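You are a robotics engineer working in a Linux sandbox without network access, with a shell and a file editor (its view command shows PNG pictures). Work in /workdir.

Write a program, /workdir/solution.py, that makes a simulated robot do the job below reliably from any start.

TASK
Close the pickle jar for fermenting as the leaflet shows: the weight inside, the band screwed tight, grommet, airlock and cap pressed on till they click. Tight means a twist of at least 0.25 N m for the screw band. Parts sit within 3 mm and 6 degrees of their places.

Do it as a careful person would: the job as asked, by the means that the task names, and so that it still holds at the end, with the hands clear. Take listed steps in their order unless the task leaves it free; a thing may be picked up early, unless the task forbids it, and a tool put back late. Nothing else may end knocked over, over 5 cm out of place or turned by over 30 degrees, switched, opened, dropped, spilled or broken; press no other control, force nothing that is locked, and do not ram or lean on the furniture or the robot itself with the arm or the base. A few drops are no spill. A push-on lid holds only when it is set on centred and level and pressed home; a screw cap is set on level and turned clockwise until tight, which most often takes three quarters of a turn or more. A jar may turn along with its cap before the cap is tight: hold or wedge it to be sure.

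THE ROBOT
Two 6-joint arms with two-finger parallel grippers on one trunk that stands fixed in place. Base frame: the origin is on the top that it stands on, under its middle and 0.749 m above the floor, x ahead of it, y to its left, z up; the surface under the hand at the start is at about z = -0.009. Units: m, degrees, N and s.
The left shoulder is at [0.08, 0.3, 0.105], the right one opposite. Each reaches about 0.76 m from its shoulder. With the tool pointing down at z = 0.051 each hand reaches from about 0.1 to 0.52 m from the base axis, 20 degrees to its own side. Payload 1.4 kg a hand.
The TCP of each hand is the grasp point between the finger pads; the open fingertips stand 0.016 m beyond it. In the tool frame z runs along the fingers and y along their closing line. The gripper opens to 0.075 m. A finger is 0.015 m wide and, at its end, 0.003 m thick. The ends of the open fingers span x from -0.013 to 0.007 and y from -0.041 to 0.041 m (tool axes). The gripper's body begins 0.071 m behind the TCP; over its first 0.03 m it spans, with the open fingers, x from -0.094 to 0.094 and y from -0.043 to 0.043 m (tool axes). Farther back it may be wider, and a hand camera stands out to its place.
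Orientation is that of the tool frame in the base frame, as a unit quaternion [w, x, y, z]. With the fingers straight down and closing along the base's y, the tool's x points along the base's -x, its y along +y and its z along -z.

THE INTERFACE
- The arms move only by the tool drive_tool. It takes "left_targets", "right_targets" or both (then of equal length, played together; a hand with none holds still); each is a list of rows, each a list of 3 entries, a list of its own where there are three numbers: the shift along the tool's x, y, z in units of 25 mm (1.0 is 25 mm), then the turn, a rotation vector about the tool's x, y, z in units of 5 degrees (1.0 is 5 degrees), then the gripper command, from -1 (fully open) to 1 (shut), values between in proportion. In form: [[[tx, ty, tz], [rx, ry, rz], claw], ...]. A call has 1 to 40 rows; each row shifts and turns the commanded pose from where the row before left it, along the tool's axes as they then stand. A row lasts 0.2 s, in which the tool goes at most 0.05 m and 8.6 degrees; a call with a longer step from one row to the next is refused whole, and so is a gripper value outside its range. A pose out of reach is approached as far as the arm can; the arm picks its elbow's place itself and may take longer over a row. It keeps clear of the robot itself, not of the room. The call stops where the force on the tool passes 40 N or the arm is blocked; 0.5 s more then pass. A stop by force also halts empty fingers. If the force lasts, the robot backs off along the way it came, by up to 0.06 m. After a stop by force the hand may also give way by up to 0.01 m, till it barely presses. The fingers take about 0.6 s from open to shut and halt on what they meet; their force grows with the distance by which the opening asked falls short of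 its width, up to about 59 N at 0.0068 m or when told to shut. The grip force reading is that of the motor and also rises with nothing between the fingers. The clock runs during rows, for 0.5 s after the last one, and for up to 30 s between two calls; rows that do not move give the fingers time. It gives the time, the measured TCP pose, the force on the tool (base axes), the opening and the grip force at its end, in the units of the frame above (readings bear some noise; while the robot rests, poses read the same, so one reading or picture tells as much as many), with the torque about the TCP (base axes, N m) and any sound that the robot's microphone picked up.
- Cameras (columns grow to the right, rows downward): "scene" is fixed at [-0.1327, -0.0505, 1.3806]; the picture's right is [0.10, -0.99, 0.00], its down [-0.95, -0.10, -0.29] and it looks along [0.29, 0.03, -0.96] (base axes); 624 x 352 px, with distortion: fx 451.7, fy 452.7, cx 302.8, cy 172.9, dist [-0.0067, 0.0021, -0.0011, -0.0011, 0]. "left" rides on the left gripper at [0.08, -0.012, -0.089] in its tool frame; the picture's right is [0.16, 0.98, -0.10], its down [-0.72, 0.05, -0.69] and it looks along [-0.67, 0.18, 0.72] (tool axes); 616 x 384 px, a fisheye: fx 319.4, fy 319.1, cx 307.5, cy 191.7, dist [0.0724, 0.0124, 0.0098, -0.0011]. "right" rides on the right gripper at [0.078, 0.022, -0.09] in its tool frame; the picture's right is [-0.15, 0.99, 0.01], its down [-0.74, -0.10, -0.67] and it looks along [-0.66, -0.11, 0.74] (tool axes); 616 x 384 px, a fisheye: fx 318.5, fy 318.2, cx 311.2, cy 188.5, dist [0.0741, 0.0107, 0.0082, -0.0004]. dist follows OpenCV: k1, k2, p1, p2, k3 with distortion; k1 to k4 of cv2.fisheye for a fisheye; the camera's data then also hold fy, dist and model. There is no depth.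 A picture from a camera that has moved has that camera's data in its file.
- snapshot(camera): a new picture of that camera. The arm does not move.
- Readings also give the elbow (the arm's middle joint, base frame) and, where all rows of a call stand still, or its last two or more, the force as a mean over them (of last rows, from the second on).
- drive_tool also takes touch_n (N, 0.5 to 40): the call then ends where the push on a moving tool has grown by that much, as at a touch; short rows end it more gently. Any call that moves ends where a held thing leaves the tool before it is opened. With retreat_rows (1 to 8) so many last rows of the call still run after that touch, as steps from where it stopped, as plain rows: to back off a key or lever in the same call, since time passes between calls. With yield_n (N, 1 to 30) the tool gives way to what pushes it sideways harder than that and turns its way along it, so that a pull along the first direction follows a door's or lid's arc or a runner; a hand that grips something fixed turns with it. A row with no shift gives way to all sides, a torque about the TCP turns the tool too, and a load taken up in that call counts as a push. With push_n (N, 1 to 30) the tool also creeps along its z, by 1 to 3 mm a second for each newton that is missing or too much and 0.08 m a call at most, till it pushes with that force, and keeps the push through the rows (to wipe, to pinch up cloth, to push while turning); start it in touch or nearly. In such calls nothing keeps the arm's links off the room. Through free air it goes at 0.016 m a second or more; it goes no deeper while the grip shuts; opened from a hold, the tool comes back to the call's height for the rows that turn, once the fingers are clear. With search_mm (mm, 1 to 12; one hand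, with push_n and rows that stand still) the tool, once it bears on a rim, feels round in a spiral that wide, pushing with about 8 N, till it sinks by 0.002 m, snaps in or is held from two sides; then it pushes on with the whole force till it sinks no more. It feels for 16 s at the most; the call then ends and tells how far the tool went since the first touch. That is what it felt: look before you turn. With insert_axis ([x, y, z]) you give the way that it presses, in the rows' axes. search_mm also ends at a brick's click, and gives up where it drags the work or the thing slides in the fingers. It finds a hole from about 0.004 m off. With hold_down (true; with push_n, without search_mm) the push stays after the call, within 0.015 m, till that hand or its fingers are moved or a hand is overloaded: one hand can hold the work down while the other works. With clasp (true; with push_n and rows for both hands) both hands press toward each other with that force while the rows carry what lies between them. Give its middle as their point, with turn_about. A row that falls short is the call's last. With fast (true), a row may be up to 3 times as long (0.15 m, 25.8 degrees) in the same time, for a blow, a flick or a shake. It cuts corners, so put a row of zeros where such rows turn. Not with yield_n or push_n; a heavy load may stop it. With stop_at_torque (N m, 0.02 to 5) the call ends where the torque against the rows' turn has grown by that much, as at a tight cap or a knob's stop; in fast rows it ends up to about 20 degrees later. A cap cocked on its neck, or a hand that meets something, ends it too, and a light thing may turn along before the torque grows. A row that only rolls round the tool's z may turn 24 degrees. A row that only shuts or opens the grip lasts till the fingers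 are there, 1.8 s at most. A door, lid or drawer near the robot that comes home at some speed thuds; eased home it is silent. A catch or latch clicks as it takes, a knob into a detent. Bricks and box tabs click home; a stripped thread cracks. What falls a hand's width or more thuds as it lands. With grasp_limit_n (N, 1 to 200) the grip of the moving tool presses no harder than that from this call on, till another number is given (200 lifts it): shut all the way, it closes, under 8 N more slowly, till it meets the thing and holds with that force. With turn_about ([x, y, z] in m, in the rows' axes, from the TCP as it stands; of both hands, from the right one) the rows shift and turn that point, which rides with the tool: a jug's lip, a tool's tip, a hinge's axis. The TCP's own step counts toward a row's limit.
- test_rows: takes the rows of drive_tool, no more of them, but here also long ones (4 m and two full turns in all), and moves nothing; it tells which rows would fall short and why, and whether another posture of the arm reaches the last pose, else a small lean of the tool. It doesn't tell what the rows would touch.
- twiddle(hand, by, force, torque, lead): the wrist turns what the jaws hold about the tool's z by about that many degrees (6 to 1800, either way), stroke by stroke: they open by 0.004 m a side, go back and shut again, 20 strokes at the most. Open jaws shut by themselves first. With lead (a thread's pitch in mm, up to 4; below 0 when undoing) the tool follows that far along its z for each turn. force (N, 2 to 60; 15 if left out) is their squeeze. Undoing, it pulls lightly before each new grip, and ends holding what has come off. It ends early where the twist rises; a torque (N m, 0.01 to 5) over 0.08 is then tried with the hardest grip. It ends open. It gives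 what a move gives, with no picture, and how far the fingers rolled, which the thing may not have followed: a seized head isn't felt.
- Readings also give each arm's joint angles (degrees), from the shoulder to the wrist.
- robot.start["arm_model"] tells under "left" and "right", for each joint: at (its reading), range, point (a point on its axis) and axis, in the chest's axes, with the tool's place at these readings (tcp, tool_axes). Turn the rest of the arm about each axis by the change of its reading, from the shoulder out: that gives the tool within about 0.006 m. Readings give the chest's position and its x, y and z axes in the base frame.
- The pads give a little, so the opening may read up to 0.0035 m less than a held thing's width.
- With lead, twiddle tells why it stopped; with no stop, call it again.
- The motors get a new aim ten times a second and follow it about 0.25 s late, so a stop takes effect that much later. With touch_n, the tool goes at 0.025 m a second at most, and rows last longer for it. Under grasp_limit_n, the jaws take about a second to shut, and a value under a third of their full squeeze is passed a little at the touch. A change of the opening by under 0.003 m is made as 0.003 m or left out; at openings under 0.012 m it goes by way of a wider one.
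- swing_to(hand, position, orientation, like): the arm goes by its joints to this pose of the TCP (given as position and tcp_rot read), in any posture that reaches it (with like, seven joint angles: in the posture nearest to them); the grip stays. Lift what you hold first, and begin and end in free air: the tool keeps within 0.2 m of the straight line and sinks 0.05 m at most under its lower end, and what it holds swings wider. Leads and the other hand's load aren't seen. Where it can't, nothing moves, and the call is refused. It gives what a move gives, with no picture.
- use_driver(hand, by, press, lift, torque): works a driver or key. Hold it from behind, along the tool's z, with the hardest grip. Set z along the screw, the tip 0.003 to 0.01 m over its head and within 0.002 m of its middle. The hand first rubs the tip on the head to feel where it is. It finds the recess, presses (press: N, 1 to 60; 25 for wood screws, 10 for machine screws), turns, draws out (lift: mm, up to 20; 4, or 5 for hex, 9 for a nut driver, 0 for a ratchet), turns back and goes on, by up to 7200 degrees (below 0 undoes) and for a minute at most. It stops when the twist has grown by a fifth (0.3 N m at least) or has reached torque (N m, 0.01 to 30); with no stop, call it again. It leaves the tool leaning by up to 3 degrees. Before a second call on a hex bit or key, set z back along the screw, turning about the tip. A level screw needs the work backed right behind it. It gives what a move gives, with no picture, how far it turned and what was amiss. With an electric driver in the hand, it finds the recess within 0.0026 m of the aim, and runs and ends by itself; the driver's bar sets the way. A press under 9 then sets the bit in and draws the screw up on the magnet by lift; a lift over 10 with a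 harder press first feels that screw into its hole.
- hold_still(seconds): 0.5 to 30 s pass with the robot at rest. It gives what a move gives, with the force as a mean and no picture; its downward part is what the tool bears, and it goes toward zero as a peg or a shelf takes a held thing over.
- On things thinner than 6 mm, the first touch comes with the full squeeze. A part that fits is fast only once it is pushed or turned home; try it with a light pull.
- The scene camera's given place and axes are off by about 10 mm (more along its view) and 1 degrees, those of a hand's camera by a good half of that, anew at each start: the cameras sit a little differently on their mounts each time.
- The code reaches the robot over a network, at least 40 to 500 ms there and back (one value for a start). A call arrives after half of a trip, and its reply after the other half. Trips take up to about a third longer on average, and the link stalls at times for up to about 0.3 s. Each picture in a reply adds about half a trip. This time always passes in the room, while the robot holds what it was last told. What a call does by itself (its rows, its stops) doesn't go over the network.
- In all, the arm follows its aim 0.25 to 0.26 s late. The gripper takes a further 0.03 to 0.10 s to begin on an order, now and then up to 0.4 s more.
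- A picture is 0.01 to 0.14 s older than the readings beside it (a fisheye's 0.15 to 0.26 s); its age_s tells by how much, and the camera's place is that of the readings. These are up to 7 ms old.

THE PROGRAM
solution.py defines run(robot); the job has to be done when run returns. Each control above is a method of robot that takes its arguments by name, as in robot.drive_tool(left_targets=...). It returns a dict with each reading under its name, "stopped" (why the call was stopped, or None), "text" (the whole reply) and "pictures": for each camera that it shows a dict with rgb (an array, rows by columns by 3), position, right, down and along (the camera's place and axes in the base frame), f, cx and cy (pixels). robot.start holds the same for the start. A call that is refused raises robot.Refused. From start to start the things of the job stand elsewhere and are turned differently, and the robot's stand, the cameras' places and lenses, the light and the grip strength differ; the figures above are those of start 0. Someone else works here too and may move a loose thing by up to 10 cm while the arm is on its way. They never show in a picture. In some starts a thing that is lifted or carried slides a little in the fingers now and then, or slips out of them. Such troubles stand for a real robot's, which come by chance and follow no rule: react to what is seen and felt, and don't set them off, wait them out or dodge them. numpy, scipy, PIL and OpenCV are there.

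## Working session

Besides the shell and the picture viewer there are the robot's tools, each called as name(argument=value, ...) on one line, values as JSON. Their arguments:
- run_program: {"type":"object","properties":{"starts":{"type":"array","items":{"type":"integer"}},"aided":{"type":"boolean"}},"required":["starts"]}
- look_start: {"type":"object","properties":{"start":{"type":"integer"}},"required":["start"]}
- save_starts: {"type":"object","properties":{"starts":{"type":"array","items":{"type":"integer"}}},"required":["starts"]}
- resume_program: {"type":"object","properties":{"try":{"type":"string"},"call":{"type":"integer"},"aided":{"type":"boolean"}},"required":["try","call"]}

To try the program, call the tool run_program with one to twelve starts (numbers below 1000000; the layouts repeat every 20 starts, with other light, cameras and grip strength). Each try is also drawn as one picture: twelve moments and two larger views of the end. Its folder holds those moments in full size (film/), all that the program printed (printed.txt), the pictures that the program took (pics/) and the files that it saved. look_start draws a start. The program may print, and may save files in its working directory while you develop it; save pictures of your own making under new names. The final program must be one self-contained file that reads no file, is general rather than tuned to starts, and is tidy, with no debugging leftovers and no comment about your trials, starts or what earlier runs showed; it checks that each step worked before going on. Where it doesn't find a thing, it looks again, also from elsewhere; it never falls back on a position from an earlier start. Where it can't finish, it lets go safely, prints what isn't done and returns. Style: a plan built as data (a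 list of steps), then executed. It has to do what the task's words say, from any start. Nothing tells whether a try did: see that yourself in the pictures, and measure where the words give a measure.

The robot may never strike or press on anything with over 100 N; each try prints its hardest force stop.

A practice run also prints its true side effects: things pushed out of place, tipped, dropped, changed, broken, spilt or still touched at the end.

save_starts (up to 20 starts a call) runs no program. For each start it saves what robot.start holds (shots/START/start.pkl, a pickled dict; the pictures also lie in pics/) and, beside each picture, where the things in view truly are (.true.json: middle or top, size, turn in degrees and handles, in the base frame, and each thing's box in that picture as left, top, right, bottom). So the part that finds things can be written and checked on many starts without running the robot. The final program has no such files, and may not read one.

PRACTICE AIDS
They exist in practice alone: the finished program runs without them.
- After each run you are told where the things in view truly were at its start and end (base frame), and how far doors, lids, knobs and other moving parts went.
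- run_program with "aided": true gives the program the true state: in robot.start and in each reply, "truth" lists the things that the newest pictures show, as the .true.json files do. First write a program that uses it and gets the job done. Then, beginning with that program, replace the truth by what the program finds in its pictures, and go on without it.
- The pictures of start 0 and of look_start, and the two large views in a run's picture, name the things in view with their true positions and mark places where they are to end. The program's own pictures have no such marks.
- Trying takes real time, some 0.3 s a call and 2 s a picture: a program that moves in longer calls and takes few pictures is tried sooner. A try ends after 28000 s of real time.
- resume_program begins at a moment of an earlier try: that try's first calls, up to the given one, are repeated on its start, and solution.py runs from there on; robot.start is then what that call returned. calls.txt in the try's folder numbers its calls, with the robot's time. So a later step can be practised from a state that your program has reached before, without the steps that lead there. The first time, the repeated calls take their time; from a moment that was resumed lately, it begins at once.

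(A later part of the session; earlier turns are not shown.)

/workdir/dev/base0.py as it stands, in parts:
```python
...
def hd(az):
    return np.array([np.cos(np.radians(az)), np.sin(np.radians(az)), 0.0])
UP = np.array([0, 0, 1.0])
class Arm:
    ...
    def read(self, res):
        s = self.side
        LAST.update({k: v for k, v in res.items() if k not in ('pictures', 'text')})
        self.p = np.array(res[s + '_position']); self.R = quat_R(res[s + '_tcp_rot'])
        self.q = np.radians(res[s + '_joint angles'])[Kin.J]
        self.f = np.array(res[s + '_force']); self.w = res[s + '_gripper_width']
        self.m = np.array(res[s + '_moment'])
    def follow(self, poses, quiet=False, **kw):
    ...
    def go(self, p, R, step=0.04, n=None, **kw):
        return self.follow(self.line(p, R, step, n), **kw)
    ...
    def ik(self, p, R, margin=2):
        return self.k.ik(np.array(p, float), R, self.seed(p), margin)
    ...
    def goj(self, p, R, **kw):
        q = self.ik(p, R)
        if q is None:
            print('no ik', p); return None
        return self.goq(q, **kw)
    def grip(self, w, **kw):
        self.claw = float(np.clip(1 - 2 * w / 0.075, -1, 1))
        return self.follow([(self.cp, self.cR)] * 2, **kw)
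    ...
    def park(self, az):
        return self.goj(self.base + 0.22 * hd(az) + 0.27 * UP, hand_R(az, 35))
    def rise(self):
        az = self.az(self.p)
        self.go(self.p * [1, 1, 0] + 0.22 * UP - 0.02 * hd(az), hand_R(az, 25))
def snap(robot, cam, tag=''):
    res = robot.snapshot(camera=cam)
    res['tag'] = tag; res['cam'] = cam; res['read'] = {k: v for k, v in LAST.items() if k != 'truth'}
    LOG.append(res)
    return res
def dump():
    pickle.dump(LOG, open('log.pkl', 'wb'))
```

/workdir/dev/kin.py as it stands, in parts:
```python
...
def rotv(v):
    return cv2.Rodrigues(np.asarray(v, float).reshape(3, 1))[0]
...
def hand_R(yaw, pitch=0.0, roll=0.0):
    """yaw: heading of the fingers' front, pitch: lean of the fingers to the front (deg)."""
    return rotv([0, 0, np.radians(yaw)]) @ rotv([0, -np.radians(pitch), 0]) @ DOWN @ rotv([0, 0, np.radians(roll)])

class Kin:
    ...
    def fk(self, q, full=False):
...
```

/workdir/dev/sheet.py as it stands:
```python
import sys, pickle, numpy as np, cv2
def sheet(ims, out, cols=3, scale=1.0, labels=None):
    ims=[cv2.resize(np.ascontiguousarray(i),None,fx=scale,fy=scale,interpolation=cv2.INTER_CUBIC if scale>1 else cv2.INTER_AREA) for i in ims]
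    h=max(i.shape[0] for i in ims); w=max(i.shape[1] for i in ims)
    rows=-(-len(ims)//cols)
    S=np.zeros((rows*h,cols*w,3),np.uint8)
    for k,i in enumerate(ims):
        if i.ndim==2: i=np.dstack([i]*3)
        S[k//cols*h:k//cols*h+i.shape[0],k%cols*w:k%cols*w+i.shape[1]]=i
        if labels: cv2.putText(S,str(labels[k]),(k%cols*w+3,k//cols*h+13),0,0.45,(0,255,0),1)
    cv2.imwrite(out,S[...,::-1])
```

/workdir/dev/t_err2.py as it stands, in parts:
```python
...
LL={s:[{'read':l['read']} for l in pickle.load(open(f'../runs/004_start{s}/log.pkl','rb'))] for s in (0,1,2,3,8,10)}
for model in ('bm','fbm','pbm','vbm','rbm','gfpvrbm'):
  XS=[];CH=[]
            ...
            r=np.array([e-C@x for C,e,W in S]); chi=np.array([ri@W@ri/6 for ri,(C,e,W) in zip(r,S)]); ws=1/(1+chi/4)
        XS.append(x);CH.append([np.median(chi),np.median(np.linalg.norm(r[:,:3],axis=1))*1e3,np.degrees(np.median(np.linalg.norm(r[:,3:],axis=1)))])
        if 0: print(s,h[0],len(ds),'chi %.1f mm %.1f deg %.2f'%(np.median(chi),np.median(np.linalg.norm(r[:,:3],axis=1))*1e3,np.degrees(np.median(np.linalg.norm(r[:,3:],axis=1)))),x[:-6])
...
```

```bash
cd /workdir/dev && python3 - <<'EOF'
s=open('t_err2.py').read()
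s=s.replace("for model in ('bm','fbm','pbm','vbm','rbm','gfpvrbm'):","CAL={}\nfor model in ('rbm',):")
s=s.replace("        XS.append(x);","        CAL[(tuple(st['left_position']),h)]=x.round(3).tolist()[:11];XS.append(x);")
s+="open('cal.py','w').write('CAL='+repr(CAL)+'\\n')\n"
exec(s)
EOF
cat > e3.py <<'EOF'
_log = open('log.txt', 'w')
def print(*a):
    _log.write(' '.join(str(x) for x in a) + '\n'); _log.flush()
class TArm(Arm):
    def corr(self, q):
        x = np.array(CAL[(tuple(self.r.start['left_position']), self.side)])
        p0, R0 = self.k.fk(q); p1, R1 = self.k.fk(q + np.radians(x[:6]))
        B = rotv(np.radians([x[6], x[7], 0])); o = self.k.pt[0]
        return p0, R0, B @ (p1 - o) + o + x[8:11] / 1e3, B @ R1
    def toread(self, p, R):
        pr, Rr = np.array(p, float), R
        for _ in range(3):
            q = self.ik(pr, Rr, -15)
            p0, R0, p1, R1 = self.corr(q)
            pr = pr + p - p1; Rr = R @ R1.T @ Rr
        return pr, Rr
    def true(self):
        p0, R0, p1, R1 = self.corr(self.q)
        return self.p + p1 - p0, R1 @ R0.T @ self.R
    def tgo(self, p, R, fine=False, **kw):
        pr, Rr = self.toread(p, R)
        res = self.go(pr, Rr, **kw)
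        for i in range(3 if fine else 0):
            if np.linalg.norm(pr - self.p) < 0.0007: break
            res = self.go(self.cp + 0.8 * (pr - self.p), self.cR, quiet=True)
        return res
    def tgoj(self, p, R):
        return self.goj(*self.toread(p, R))
def run(robot):
    L, Rr = TArm(robot, 'left'), TArm(robot, 'right')
    T = {t['name']: t for t in robot.start['truth']}
    def upd(res):
        T.update({t['name']: t for t in res['truth']}); return res
    def show(name, res=None):
        if res: upd(res)
        t, j = T[name], T['pickle jar']
        print('   ##', name, 'rel', ((np.array(t['centre']) - j['centre']) * 1e3 - [0, 0, 62]).round(0), 'tilt', t['tilt'], 'yaw', t['yaw'], 'jar', j['centre'], j['tilt'], j['yaw'], {k: v for k, v in t.items() if k not in ('name', 'centre', 'size', 'yaw', 'tilt', 'foot_top_z')})
    def tip(R): return R @ np.array([-0.001, 0, 0.016])
    def pick(A, name, h, pitch, w, force):
        t = T[name]; c = np.r_[t['centre'][:2], t['foot_top_z'][0]]; az = A.az(c); R = hand_R(az, pitch)
        p = c + h * UP - tip(R) + 0.001 * hd(az)
        print('=== pick', name, A.side)
        A.claw = 1 - 2 * w / 0.075
        A.tgoj(np.r_[p[:2], 0.21], hand_R(az, 27))
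        A.tgo(p + 0.03 * UP, R); A.tgo(p + 0.008 * UP, R, True, step=0.01); A.tgo(p, R, True, step=0.004)
        snap(robot, A.side, 'pre ' + name)
        show(name, A.grip(0, grasp_limit_n=force))
        A.tgo(p + 0.03 * UP, R, step=0.01); show(name, snap(robot, A.side, 'held ' + name))
        if name != 'pickle jar': A.tgo(np.r_[p[:2], 0.21], hand_R(az, 27))
    try:
        for A in (L, Rr):
            A.rise(); A.park(A.s * 10)
        J = np.array([0.265, 0.035, 0])
        pick(L, 'pickle jar', 0.110, 15, 0.075, 40)
        R = hand_R(L.az(J), 15); z = T['pickling board']['foot_top_z'][0] + 0.015
        show('pickle jar', L.tgo(J + (z + 0.125) * UP - tip(R), R, step=0.01))
        for i in range(9):
            show('pickle jar', L.go(L.cp - 0.002 * UP, L.cR))
        L.grip(0.075); L.rise(); show('pickle jar', L.park(10)); show('pickle jar', snap(robot, 'scene'))
        steps = [('glass weight', 0.014, 18, 0.04, 20, 0.0, 0.03, 0), ('sealing ring', 0.0045, 15, 0.072, 8, 0.0, 0.005, 0), ('vented lid', 0.005, 15, 0.072, 15, 0.003, 0.006, 0), ('screw band', 0.008, 12, 0.075, 40, 0.006, 0.015, 0),
                 ('grommet', 0.008, 20, 0.045, 20, 0.006, 0.006, 25), ('airlock', 0.045, 28, 0.06, 30, 0.014, 0.013, 25), ('airlock float', 0.022, 28, 0.045, 10, 0.06, 0.02, 0), ('airlock cap', 0.004, 25, 0.06, 25, 0.06, 0.009, 25)]
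        for name, h, pitch, w, force, entry, depth, push in steps:
            A, B = (L, Rr) if T[name]['centre'][1] > 0.02 else (Rr, L)
            pick(A, name, h, pitch, w, force)
            j = T['pickle jar']; J = np.r_[j['centre'][:2], j['foot_top_z'][1]]
            az = A.az(J); R = hand_R(az, pitch); p = J + (entry + h) * UP - tip(R)
            A.tgoj(np.r_[(p - 0.06 * hd(az))[:2], 0.25], hand_R(az, 33))
            A.tgo(p + 0.025 * UP, hand_R(az, pitch + 5)); A.tgo(p + 0.012 * UP, R)
            bz = B.az(J)
            B.tgoj(J + (entry + 0.0) * UP - 0.085 * hd(bz), hand_R(bz, 45)); snap(robot, B.side, 'side ' + name)
            B.tgo(J + (entry + 0.035) * UP - 0.085 * hd(bz), hand_R(bz, 28))
            for i in range(4):
                e = (np.array(j['centre']) - T[name]['centre']) * [1, 1, 0]
                if i and abs(e).max() < 0.0005: break
                show(name, A.go(A.cp + 0.8 * e - 0.006 * UP * (i == 0), A.cR))
            snap(robot, A.side, 'over ' + name); snap(robot, B.side, 'watch ' + name)
            for i in range(int((depth + 0.012) / 0.003)):
                show(name, A.go(A.cp - 0.003 * UP, A.cR))
                if A.f[2] > 9: break
            axis = (A.true()[1].T @ -UP).tolist()
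            if push:
                show(name, A.go(A.cp, A.cR, n=10, push_n=push, search_mm=3, insert_axis=axis))
            snap(robot, A.side, 'down ' + name); snap(robot, B.side, 'watchdown ' + name)
            B.park(B.s * 10)
            if name == 'screw band':
                def turn(deg, **kw):
                    tp, tR = A.true(); c = A.cp + A.cR @ tR.T @ (np.array(T[name]['centre']) - tp); ax = A.cR @ tR.T @ UP
                    n = int(np.ceil(abs(deg) / 5)); Q = [rotv(ax * np.radians(deg) * i / n) for i in range(1, n + 1)]
                    show(name, A.follow([(c + q @ (A.cp - c), q @ A.cR) for q in Q], **kw))
                for k in range(9):
                    for i in range(3 if k else 1):
                        turn(-20, push_n=8, insert_axis=axis, stop_at_torque=0.5)
                    A.grip(0.075)
                    j = T['pickle jar']; c = np.r_[j['centre'][:2], T[name]['foot_top_z'][0]]
                    for a in (-20, 0, 20, 35):
                        R = hand_R(az + a, pitch); A.tgo(c + h * UP - tip(R), R, a == 35, quiet=True)
                    show(name, A.grip(0))
            show(name, A.grip(min(A.w + 0.012, 0.075)))
            A.go(A.cp + 0.025 * UP, A.cR @ rotv([0, -0.08, 0]), step=0.01)
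            A.tgo(J + (entry + 0.04) * UP - 0.035 * hd(az) + (0.03 * UP if name == 'airlock' else 0), hand_R(az, max(pitch, 20)))
            show(name, snap(robot, A.side, 'after ' + name))
            A.park(az); A.park(A.s * 10)
    finally:
        dump()
EOF
cat kin.py cal.py base0.py e3.py > ../solution.py
```

```text
rbm
[0.66 1.52 0.32] 
 mean [ 0.04  0.68 -0.28  1.49  0.01 -0.24 -0.05 -0.87  4.43 -0.17 -1.73  0.25 -0.15 -0.01  0.14  0.08 -0.84] 
 std [0.31 0.32 0.35 1.87 1.46 1.42 0.19 0.44 7.79 2.2  1.55 0.11 0.13 0.1  0.39 0.28 0.24]
```

run_program(starts=[3,1], aided=true)

```text
start 3: the program ran to its end; ended at 585 s after 472 calls; force stops 3, the hardest at 50 N; side effects: none; picture: runs/005_start3/film.png
truly, at the start (base frame, m): pickle jar middle [0.212, 0.128, 0.073], turned -126.0 degrees; glass weight middle [0.439, 0.057, 0.022], turned 24.0 degrees; sealing ring middle [0.416, 0.121, 0.015], turned 28.0 degrees; vented lid middle [0.31, -0.096, 0.015], turned -83.0 degrees; airlock float middle [0.409, -0.086, 0.026], turned -55.0 degrees; screw band middle [0.35, 0.158, 0.021], turned -111.0 degrees; grommet middle [0.216, -0.019, 0.018], turned -179.0 degrees; airlock middle [0.347, -0.177, 0.044], turned -95.0 degrees; airlock cap middle [0.29, -0.267, 0.017], turned -90.0 degrees; pickling leaflet middle [0.55, -0.255, 0.128], turned -97.0 degrees; pickling board middle [0.309, -0.053, 0.012], turned -95.0 degrees
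truly, at the end (base frame, m): pickle jar middle [0.258, 0.041, 0.073], turned -132.0 degrees; glass weight middle [0.215, 0.263, 0.009], turned -27.0 degrees; sealing ring middle [0.24, 0.114, 0.015], turned 3.0 degrees; vented lid middle [0.204, -0.058, 0.021], turned 27.0 degrees; airlock float middle [0.085, 0.077, 0.006], turned -103.0 degrees; screw band middle [0.223, 0.133, 0.025], turned -151.0 degrees; grommet middle [0.207, -0.053, 0.018], turned 171.0 degrees; airlock middle [0.259, 0.04, 0.132], turned -93.0 degrees; airlock cap middle [0.456, -0.088, 0.011], turned -110.0 degrees; pickling board middle [0.309, -0.053, 0.012], turned -95.0 degrees; pickling leaflet middle [0.55, -0.255, 0.128], turned -97.0 degrees

start 1: the program crashed; ended at 389 s after 269 calls; force stops 6, the hardest at 56 N; side effects: pickle jar is still touched; picture: runs/005_start1/film.png
truly, at the start (base frame, m): pickle jar middle [0.296, 0.099, 0.07], turned 83.0 degrees; glass weight middle [0.449, 0.319, 0.02], turned -75.0 degrees; sealing ring middle [0.273, 0.254, 0.012], turned 104.0 degrees; vented lid middle [0.386, 0.144, 0.013], turned -142.0 degrees; airlock float middle [0.245, -0.146, 0.008], turned 49.0 degrees; screw band middle [0.251, 0.348, 0.018], turned -170.0 degrees; grommet middle [0.183, -0.078, 0.015], turned 115.0 degrees; airlock middle [0.373, 0.004, 0.042], turned -93.0 degrees; airlock cap middle [0.36, -0.094, 0.014], turned 46.0 degrees; pickling board middle [0.328, 0.127, 0.009], turned -93.0 degrees; pickling leaflet middle [0.584, -0.095, 0.126], turned -93.0 degrees
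truly, at the end (base frame, m): pickle jar middle [0.147, -0.21, 0.035], turned 53.0 degrees; glass weight middle [0.061, -0.025, 0.015], turned -96.0 degrees; sealing ring middle [0.041, 0.104, 0.003], turned -57.0 degrees; vented lid middle [0.059, 0.118, -0.002], turned 109.0 degrees; airlock float middle [0.245, -0.146, 0.008], turned 49.0 degrees; screw band middle [0.373, -0.068, 0.018], turned -75.0 degrees; grommet middle [0.221, -0.095, 0.017], turned 108.0 degrees; airlock middle [0.405, -0.023, 0.042], turned -96.0 degrees; airlock cap middle [0.387, -0.119, 0.014], turned 43.0 degrees; pickling board middle [0.367, 0.102, 0.009], turned -96.0 degrees; pickling leaflet middle [0.59, -0.097, 0.126], turned -94.0 degrees
Traceback (most recent call last):
  File "solution.py", line 231, in run
    R = hand_R(az + a, pitch); A.tgo(c + h * UP - tip(R), R, a == 35, quiet=True)
                               ~~~~~^^^^^^^^^^^^^^^^^^^^^^^^^^^^^^^^^^^^^^^^^^^^^
  File "solution.py", line 156, in tgo
    pr, Rr = self.toread(p, R)
             ~~~~~~~~~~~^^^^^^
  File "solution.py", line 149, in toread
    p0, R0, p1, R1 = self.corr(q)
                     ~~~~~~~~~^^^
  File "solution.py", line 142, in corr
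    p0, R0 = self.k.fk(q); p1, R1 = self.k.fk(q + np.radians(x[:6]))
             ~~~~~~~~~^^^
  File "solution.py", line 37, in fk
    Ri = rotv(self.ax[i] * (q[i] - self.at[i]))
                            ~^^^
TypeError: 'NoneType' object is not subscriptable
```

```bash
cd /workdir/runs/005_start3; head -75 log.txt | cut -c1-260 | sed 's/  */ /g; s/\[ /[/g'
```

```text
left go [0.379 0.297 0.22 ] err [-0.3 0.3 -1.8] [-0.1 0.3 -0.1] F [1.3 0.2 1. ] M [-0.02 0.05 0.04] w 0.075 0.2 t 1.4 
left go [0.277 0.338 0.27 ] err [2.7 -0.3 0.3] [0.2 -0.1 -0.3] F [1.2 0.2 1.7] M [0.01 -0.06 -0.05] w 0.075 0.0 t 2.9 
right go [0.379 -0.298 0.22 ] err [-1.3 -0.3 -1.2] [0.1 0.4 0.1] F [3.1 0.2 3.4] M [0.07 0.05 -0.01] w 0.075 0.1 t 4.5 
right go [0.277 -0.338 0.27 ] err [2.8 -0.6 0. ] [-0.1 -0.1 0.5] F [1.2 1. 0.9] M [-0.03 -0.06 0. ] w 0.075 0.1 t 6.0 
=== pick pickle jar left
left go [0.209 0.125 0.212] err [-0.1 1.5 -1.4] [0.1 0.2 0.1] F [1.9 -1.1 3.3] M [0.08 0.07 -0.07] w 0.075 0.2 t 8.3 
left go [0.209 0.125 0.167] err [0. 0.7 0.3] [-0.5 -0.4 -0. ] F [0.2 -0.2 1.3] M [0.02 -0.03 -0.02] w 0.075 0.0 t 9.4 
left go [0.209 0.125 0.145] err [-1.3 1.4 0.4] [0.2 0.2 -0.1] F [1.5 -0.9 1.8] M [0.03 0.04 -0.05] w 0.075 0.1 t 10.7 
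left go [0.209 0.125 0.137] err [-0.1 -0. 0.1] [0.2 0.2 0.1] F [2.1 -1.3 1.2] M [0.01 0.03 -0.01] w 0.075 0.2 t 12.8 
left go [0.209 0.125 0.137] err [-0.1 0.4 -0.3] [0.1 0.2 0. ] F [1.2 -1. 2. ] M [0.19 0.01 0.01] w 0.0538 33.8 t 15.5 
 ## pickle jar rel [0. 0. -62.] tilt 0 yaw -126.0 jar [0.212, 0.128, 0.073] 0 -126.0 {}
left go [0.209 0.125 0.167] err [-1.6 2.5 -2.3] [0.7 0.7 -0. ] F [-2.4 2.3 -10.6] M [0.01 0. 0.07] w 0.0538 33.8 t 17.0 
 ## pickle jar rel [0. 0. -62.] tilt 1 yaw -126.0 jar [0.21, 0.131, 0.1] 1 -126.0 {}
left go [0.262 0.033 0.153] err [-2. 3.3 -3.3] [0.6 0.8 0.3] F [-2.5 2.7 -8.7] M [0. -0.01 0.01] w 0.0538 33.3 t 20.3 
 ## pickle jar rel [0. 0. -62.] tilt 1 yaw -130.0 jar [0.263, 0.041, 0.084] 1 -130.0 {}
left go [0.262 0.033 0.151] err [-2. 3.5 -1.8] [0.6 0.8 0.3] F [-0.4 -0.2 -5.2] M [0.02 0.01 0.01] w 0.0538 34.2 t 21.2 
 ## pickle jar rel [0. 0. -62.] tilt 1 yaw -130.0 jar [0.263, 0.041, 0.084] 1 -130.0 {}
left go [0.262 0.033 0.149] err [-2.1 4. -2.6] [0.8 0.9 0.4] F [2.3 -1. -6.3] M [0.02 0.02 0.03] w 0.0538 33.7 t 22.1 
 ## pickle jar rel [0. 0. -62.] tilt 1 yaw -130.0 jar [0.263, 0.041, 0.081] 1 -130.0 {}
left go [0.262 0.033 0.147] err [-2. 3.9 -2.8] [0.8 0.9 0.4] F [2. -2. -5.6] M [0.03 0. 0.04] w 0.0538 33.7 t 23.0 
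 ## pickle jar rel [0. 0. -62.] tilt 1 yaw -130.0 jar [0.262, 0.041, 0.078] 1 -130.0 {}
left go [0.262 0.033 0.145] err [-2.2 2.8 -2.7] [0.7 0.7 0.3] F [1.7 -0.8 -4.6] M [0.03 0.02 0.02] w 0.0538 33.2 t 23.9 
 ## pickle jar rel [0. 0. -62.] tilt 1 yaw -130.0 jar [0.263, 0.04, 0.077] 1 -130.0 {}
left go [0.262 0.033 0.143] err [-2.5 3.4 -2.7] [0.8 0.9 0.3] F [1.6 -1.9 -5.3] M [0. 0.03 0.02] w 0.0538 33.3 t 24.8 
 ## pickle jar rel [0. 0. -62.] tilt 1 yaw -130.0 jar [0.262, 0.041, 0.074] 1 -130.0 {}
left go [0.262 0.033 0.141] err [-2.7 3.7 -2.1] [0.8 0.9 0.3] F [2.5 -2.3 -0.8] M [-0.02 -0.06 0.02] w 0.0538 33.5 t 25.7 
 ## pickle jar rel [0. 0. -62.] tilt 1 yaw -130.0 jar [0.262, 0.041, 0.073] 1 -130.0 {}
left go [0.262 0.033 0.139] err [-2.7 3.7 -0.4] [0.8 0.9 0.3] F [2.5 -2.7 2.3] M [-0.01 -0.04 0.01] w 0.0538 33.6 t 26.6 
 ## pickle jar rel [0. 0. -62.] tilt 1 yaw -130.0 jar [0.262, 0.041, 0.073] 1 -130.0 {}
left go [0.262 0.033 0.137] err [-3.1 4.1 1.2] [0.7 0.7 0.3] F [0.7 -1.8 4.5] M [-0.1 -0.11 0.03] w 0.0538 34.0 t 27.5 
 ## pickle jar rel [0. 0. -62.] tilt 1 yaw -130.0 jar [0.262, 0.041, 0.073] 1 -130.0 {}
left go [0.262 0.033 0.135] err [-3.4 5.6 2.4] [0.8 0.9 0.3] F [0.7 -1.4 9. ] M [0.09 -0.23 0.05] w 0.0538 33.5 t 28.4 
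 ## pickle jar rel [0. 0. -62.] tilt 0 yaw -130.0 jar [0.261, 0.042, 0.073] 0 -130.0 {}
left go [0.262 0.033 0.135] err [-1.6 1.3 1.2] [0.4 0.3 0.2] F [-2.1 1.8 0.2] M [0.05 0.04 0.06] w 0.0749 0.0 t 29.8 
left go [0.248 0.05 0.22 ] err [0.5 -1.1 -0.4] [0.1 0.3 0.2] F [-1.4 1.8 -2.8] M [-0.07 0. -0.02] w 0.0749 0.1 t 31.1 
left go [0.277 0.338 0.27 ] err [3. -0.8 0. ] [0.1 -0. -0.2] F [1.5 -0.2 2.8] M [0.06 -0.06 -0.04] w 0.0749 0.0 t 33.4 
 ## pickle jar rel [0. 0. -62.] tilt 0 yaw -130.0 jar [0.261, 0.042, 0.073] 0 -130.0 {}
 ## pickle jar rel [0. 0. -62.] tilt 0 yaw -130.0 jar [0.261, 0.042, 0.073] 0 -130.0 {}
=== pick glass weight left
left go [0.437 0.056 0.212] err [-1.1 -0.2 -1.6] [0.1 0.1 -0.4] F [-5.3 3.6 -4.3] M [0.02 0.02 -0.02] w 0.0397 0.1 t 36.4 
left go [0.436 0.055 0.071] err [-0.6 0.5 2.3] [0. -0. -0.2] F [-2.9 1.3 1.4] M [0.05 0.04 0.03] w 0.0397 0.0 t 37.9 
left go [0.435 0.055 0.049] err [-0.8 0.6 1.7] [0.1 0.1 -0.2] F [1.1 -2.3 1.3] M [0.02 0.04 0.03] w 0.0397 0.0 t 39.3 
left go [0.435 0.055 0.041] err [-0.8 -0.4 0.6] [0.1 0.1 -0.2] F [1.1 -0.9 1.8] M [0.03 0.04 0.02] w 0.0397 0.0 t 43.3 
left go [0.436 0.056 0.04 ] err [-0.6 -0.5 -0.2] [0.2 -0.1 -0.2] F [-2.5 1.5 0. ] M [-0.05 -0.01 -0.01] w 0.0131 16.7 t 48.4 
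 ## glass weight rel [178. 15. -113.] tilt 0 yaw 24.0 jar [0.261, 0.042, 0.073] 0 -130.0 {}
left go [0.436 0.055 0.071] err [-0.3 -0.5 -2.8] [0.2 0.1 -0.3] F [-1.3 0.6 -2.3] M [-0.01 -0.02 -0.04] w 0.0131 16.4 t 49.9 
 ## glass weight rel [177. 16. -85.] tilt 0 yaw 24.0 jar [0.261, 0.042, 0.073] 0 -130.0 {}
left go [0.437 0.056 0.212] err [0.7 -1.3 -0. ] [-0. -0.1 -0.2] F [-4.7 3.2 -5.3] M [-0.04 -0.04 -0.04] w 0.0131 16.4 t 51.7 
left go [0.221 0.088 0.253] err [1.4 -0.4 0. ] [0.3 0.5 0. ] F [1.4 -1.1 2.1] M [0.02 0.08 -0.03] w 0.0131 16.6 t 53.6 
left go [0.257 0.041 0.191] err [-0.3 0.5 -0.4] [0.1 0.2 -0.1] F [-0.4 1.5 -0.7] M [0.02 0.02 0.01] w 0.0131 16.7 t 55.0 
left go [0.257 0.041 0.178] err [1. -1. 0.6] [-0.3 -0.2 -0.1] F [0.2 -0.1 0.4] M [0. 0.03 -0.01] w 0.0131 16.5 t 55.9 
right go [0.207 -0.018 0.148] err [-1.6 0.6 0. ] [0. 0.1 -0.4] F [1.4 2.1 1.9] M [-0.03 0.03 -0.03] w 0.075 0.1 t 58.6 
right go [0.209 -0.016 0.178] err [-12. -16.8 -8.9] [-3.9 3.2 -1.1] F [-3.9 -6.5 -9. ] M [0.3 0.18 -0.24] w 0.075 0.0 t 60.4 
left go [0.116 0.028 0.172] err [145.7 14.7 7. ] [0.4 -0.9 1. ] F [3.5 1.9 4. ] M [-0.45 0.13 0.19] w 0.0131 16.7 t 61.3 {'left hand out of reach, approached as far as the arm can': 'row 1 (row 1: the arm would meet the other arm; short by 0.034 m and 0
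 ## glass weight rel [5. 5. 26.] tilt 1 yaw 6.0 jar [0.261, 0.042, 0.073] 0 -130.0 {}
left go [0.257 0.039 0.179] err [3.9 3.9 -0.1] [0. -0.1 0.3] F [4.5 2.3 3.6] M [-0.59 0.08 0.14] w 0.0131 16.4 t 62.2 {'left hand out of reach, approached as far as the arm can': 'row 1 (row 1: the arm would meet the other arm; short by 0.005 m and 0.0 
 ## glass weight rel [5. 5. 26.] tilt 1 yaw 6.0 jar [0.261, 0.042, 0.073] 0 -130.0 {}
left go [0.253 0.035 0.179] err [7.9 7.9 -0.1] [0. -0.1 0.3] F [4.5 1.3 4.2] M [-0.5 0.12 0.17] w 0.0131 16.2 t 63.1 {'left hand out of reach, approached as far as the arm can': 'row 1 (row 1: the arm would meet the other arm; short by 0.006 m and 0.0 
 ## glass weight rel [5. 5. 26.] tilt 1 yaw 6.0 jar [0.261, 0.042, 0.073] 0 -130.0 {}
left go [0.249 0.031 0.179] err [11.9 11.9 -0.1] [0. -0.1 0.3] F [5.6 1.5 4.4] M [-0.56 0.15 0.19] w 0.0131 16.6 t 64.0 {'left hand out of reach, approached as far as the arm can': 'row 1 (row 1: the arm would meet the other arm; short by 0.005 m and 0.0 
 ## glass weight rel [5. 5. 26.] tilt 1 yaw 6.0 jar [0.261, 0.042, 0.073] 0 -130.0 {}
left go [0.261 0.042 0.176] err [0.1 -0.7 1.7] [-0.2 -0.2 -0. ] F [3.7 2.8 6.2] M [-0.65 0.04 0.15] w 0.0131 16.5 t 65.6 
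 ## glass weight rel [6. 4. 25.] tilt 2 yaw 6.0 jar [0.261, 0.042, 0.073] 0 -130.0 {}
left go [0.261 0.042 0.172] err [0.5 -2.1 2.9] [-0.7 -0.5 -0.1] F [1.8 4.8 6.4] M [-0.69 -0.04 0.12] w 0.0131 16.4 t 66.5 
 ## glass weight rel [6. 2. 23.] tilt 2 yaw 6.0 jar [0.261, 0.042, 0.073] 0 -130.0 {}
left go [0.261 0.042 0.169] err [0.6 -2.9 2.8] [-1.1 -0.7 0. ] F [2.1 2. 7.7] M [-0.8 -0.07 0.19] w 0.0131 15.9 t 67.4 
 ## glass weight rel [7. 1. 20.] tilt 2 yaw 6.0 jar [0.261, 0.042, 0.073] 0 -130.0 {}
left go [0.261 0.042 0.166] err [0.9 -3.2 3.2] [-1.1 -0.7 0.1] F [2.7 2.9 7.4] M [-0.73 0.08 0.19] w 0.0131 16.3 t 68.3 
 ## glass weight rel [7. 1. 17.] tilt 2 yaw 6.0 jar [0.261, 0.042, 0.073] 0 -130.0 {}
left go [0.261 0.042 0.163] err [1.1 -4. 3.5] [-1.3 -0.7 0.2] F [3.1 3.9 7.2] M [-0.7 0.14 0.18] w 0.0131 16.2 t 69.3 
 ## glass weight rel [7. 0. 14.] tilt 2 yaw 6.0 jar [0.261, 0.042, 0.073] 0 -130.0 {}
left go [0.261 0.042 0.16 ] err [1.3 -3.9 3.8] [-1.1 -0.7 0.2] F [3.6 3.7 8.8] M [-0.92 0.11 0.21] w 0.0131 16.6 t 70.2 
 ## glass weight rel [7. 0. 12.] tilt 2 yaw 6.0 jar [0.261, 0.042, 0.073] 0 -130.0 {}
left go [0.261 0.042 0.157] err [1.5 -4.1 5.5] [-1.5 -0.9 0.6] F [4.1 2.1 12.5] M [-0.4 0.22 0.28] w 0.0131 16.3 t 71.1 
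 ## glass weight rel [8. 0. 11.] tilt 3 yaw 7.0 jar [0.261, 0.042, 0.073] 0 -130.0 {}
```

```bash
cd /workdir/dev; python3 -c "
from sheet import *
L=pickle.load(open('../runs/005_start3/log.pkl','rb'))
sel=[(i,l) for i,l in enumerate(L)][:12]
sheet([l['pictures'][l['cam']]['rgb'][::-1,::-1] for i,l in sel],'../v/a.png',4,0.7,[f\"{i} {l['tag']}\" for i,l in sel])
"
```

```text
(no output)
```

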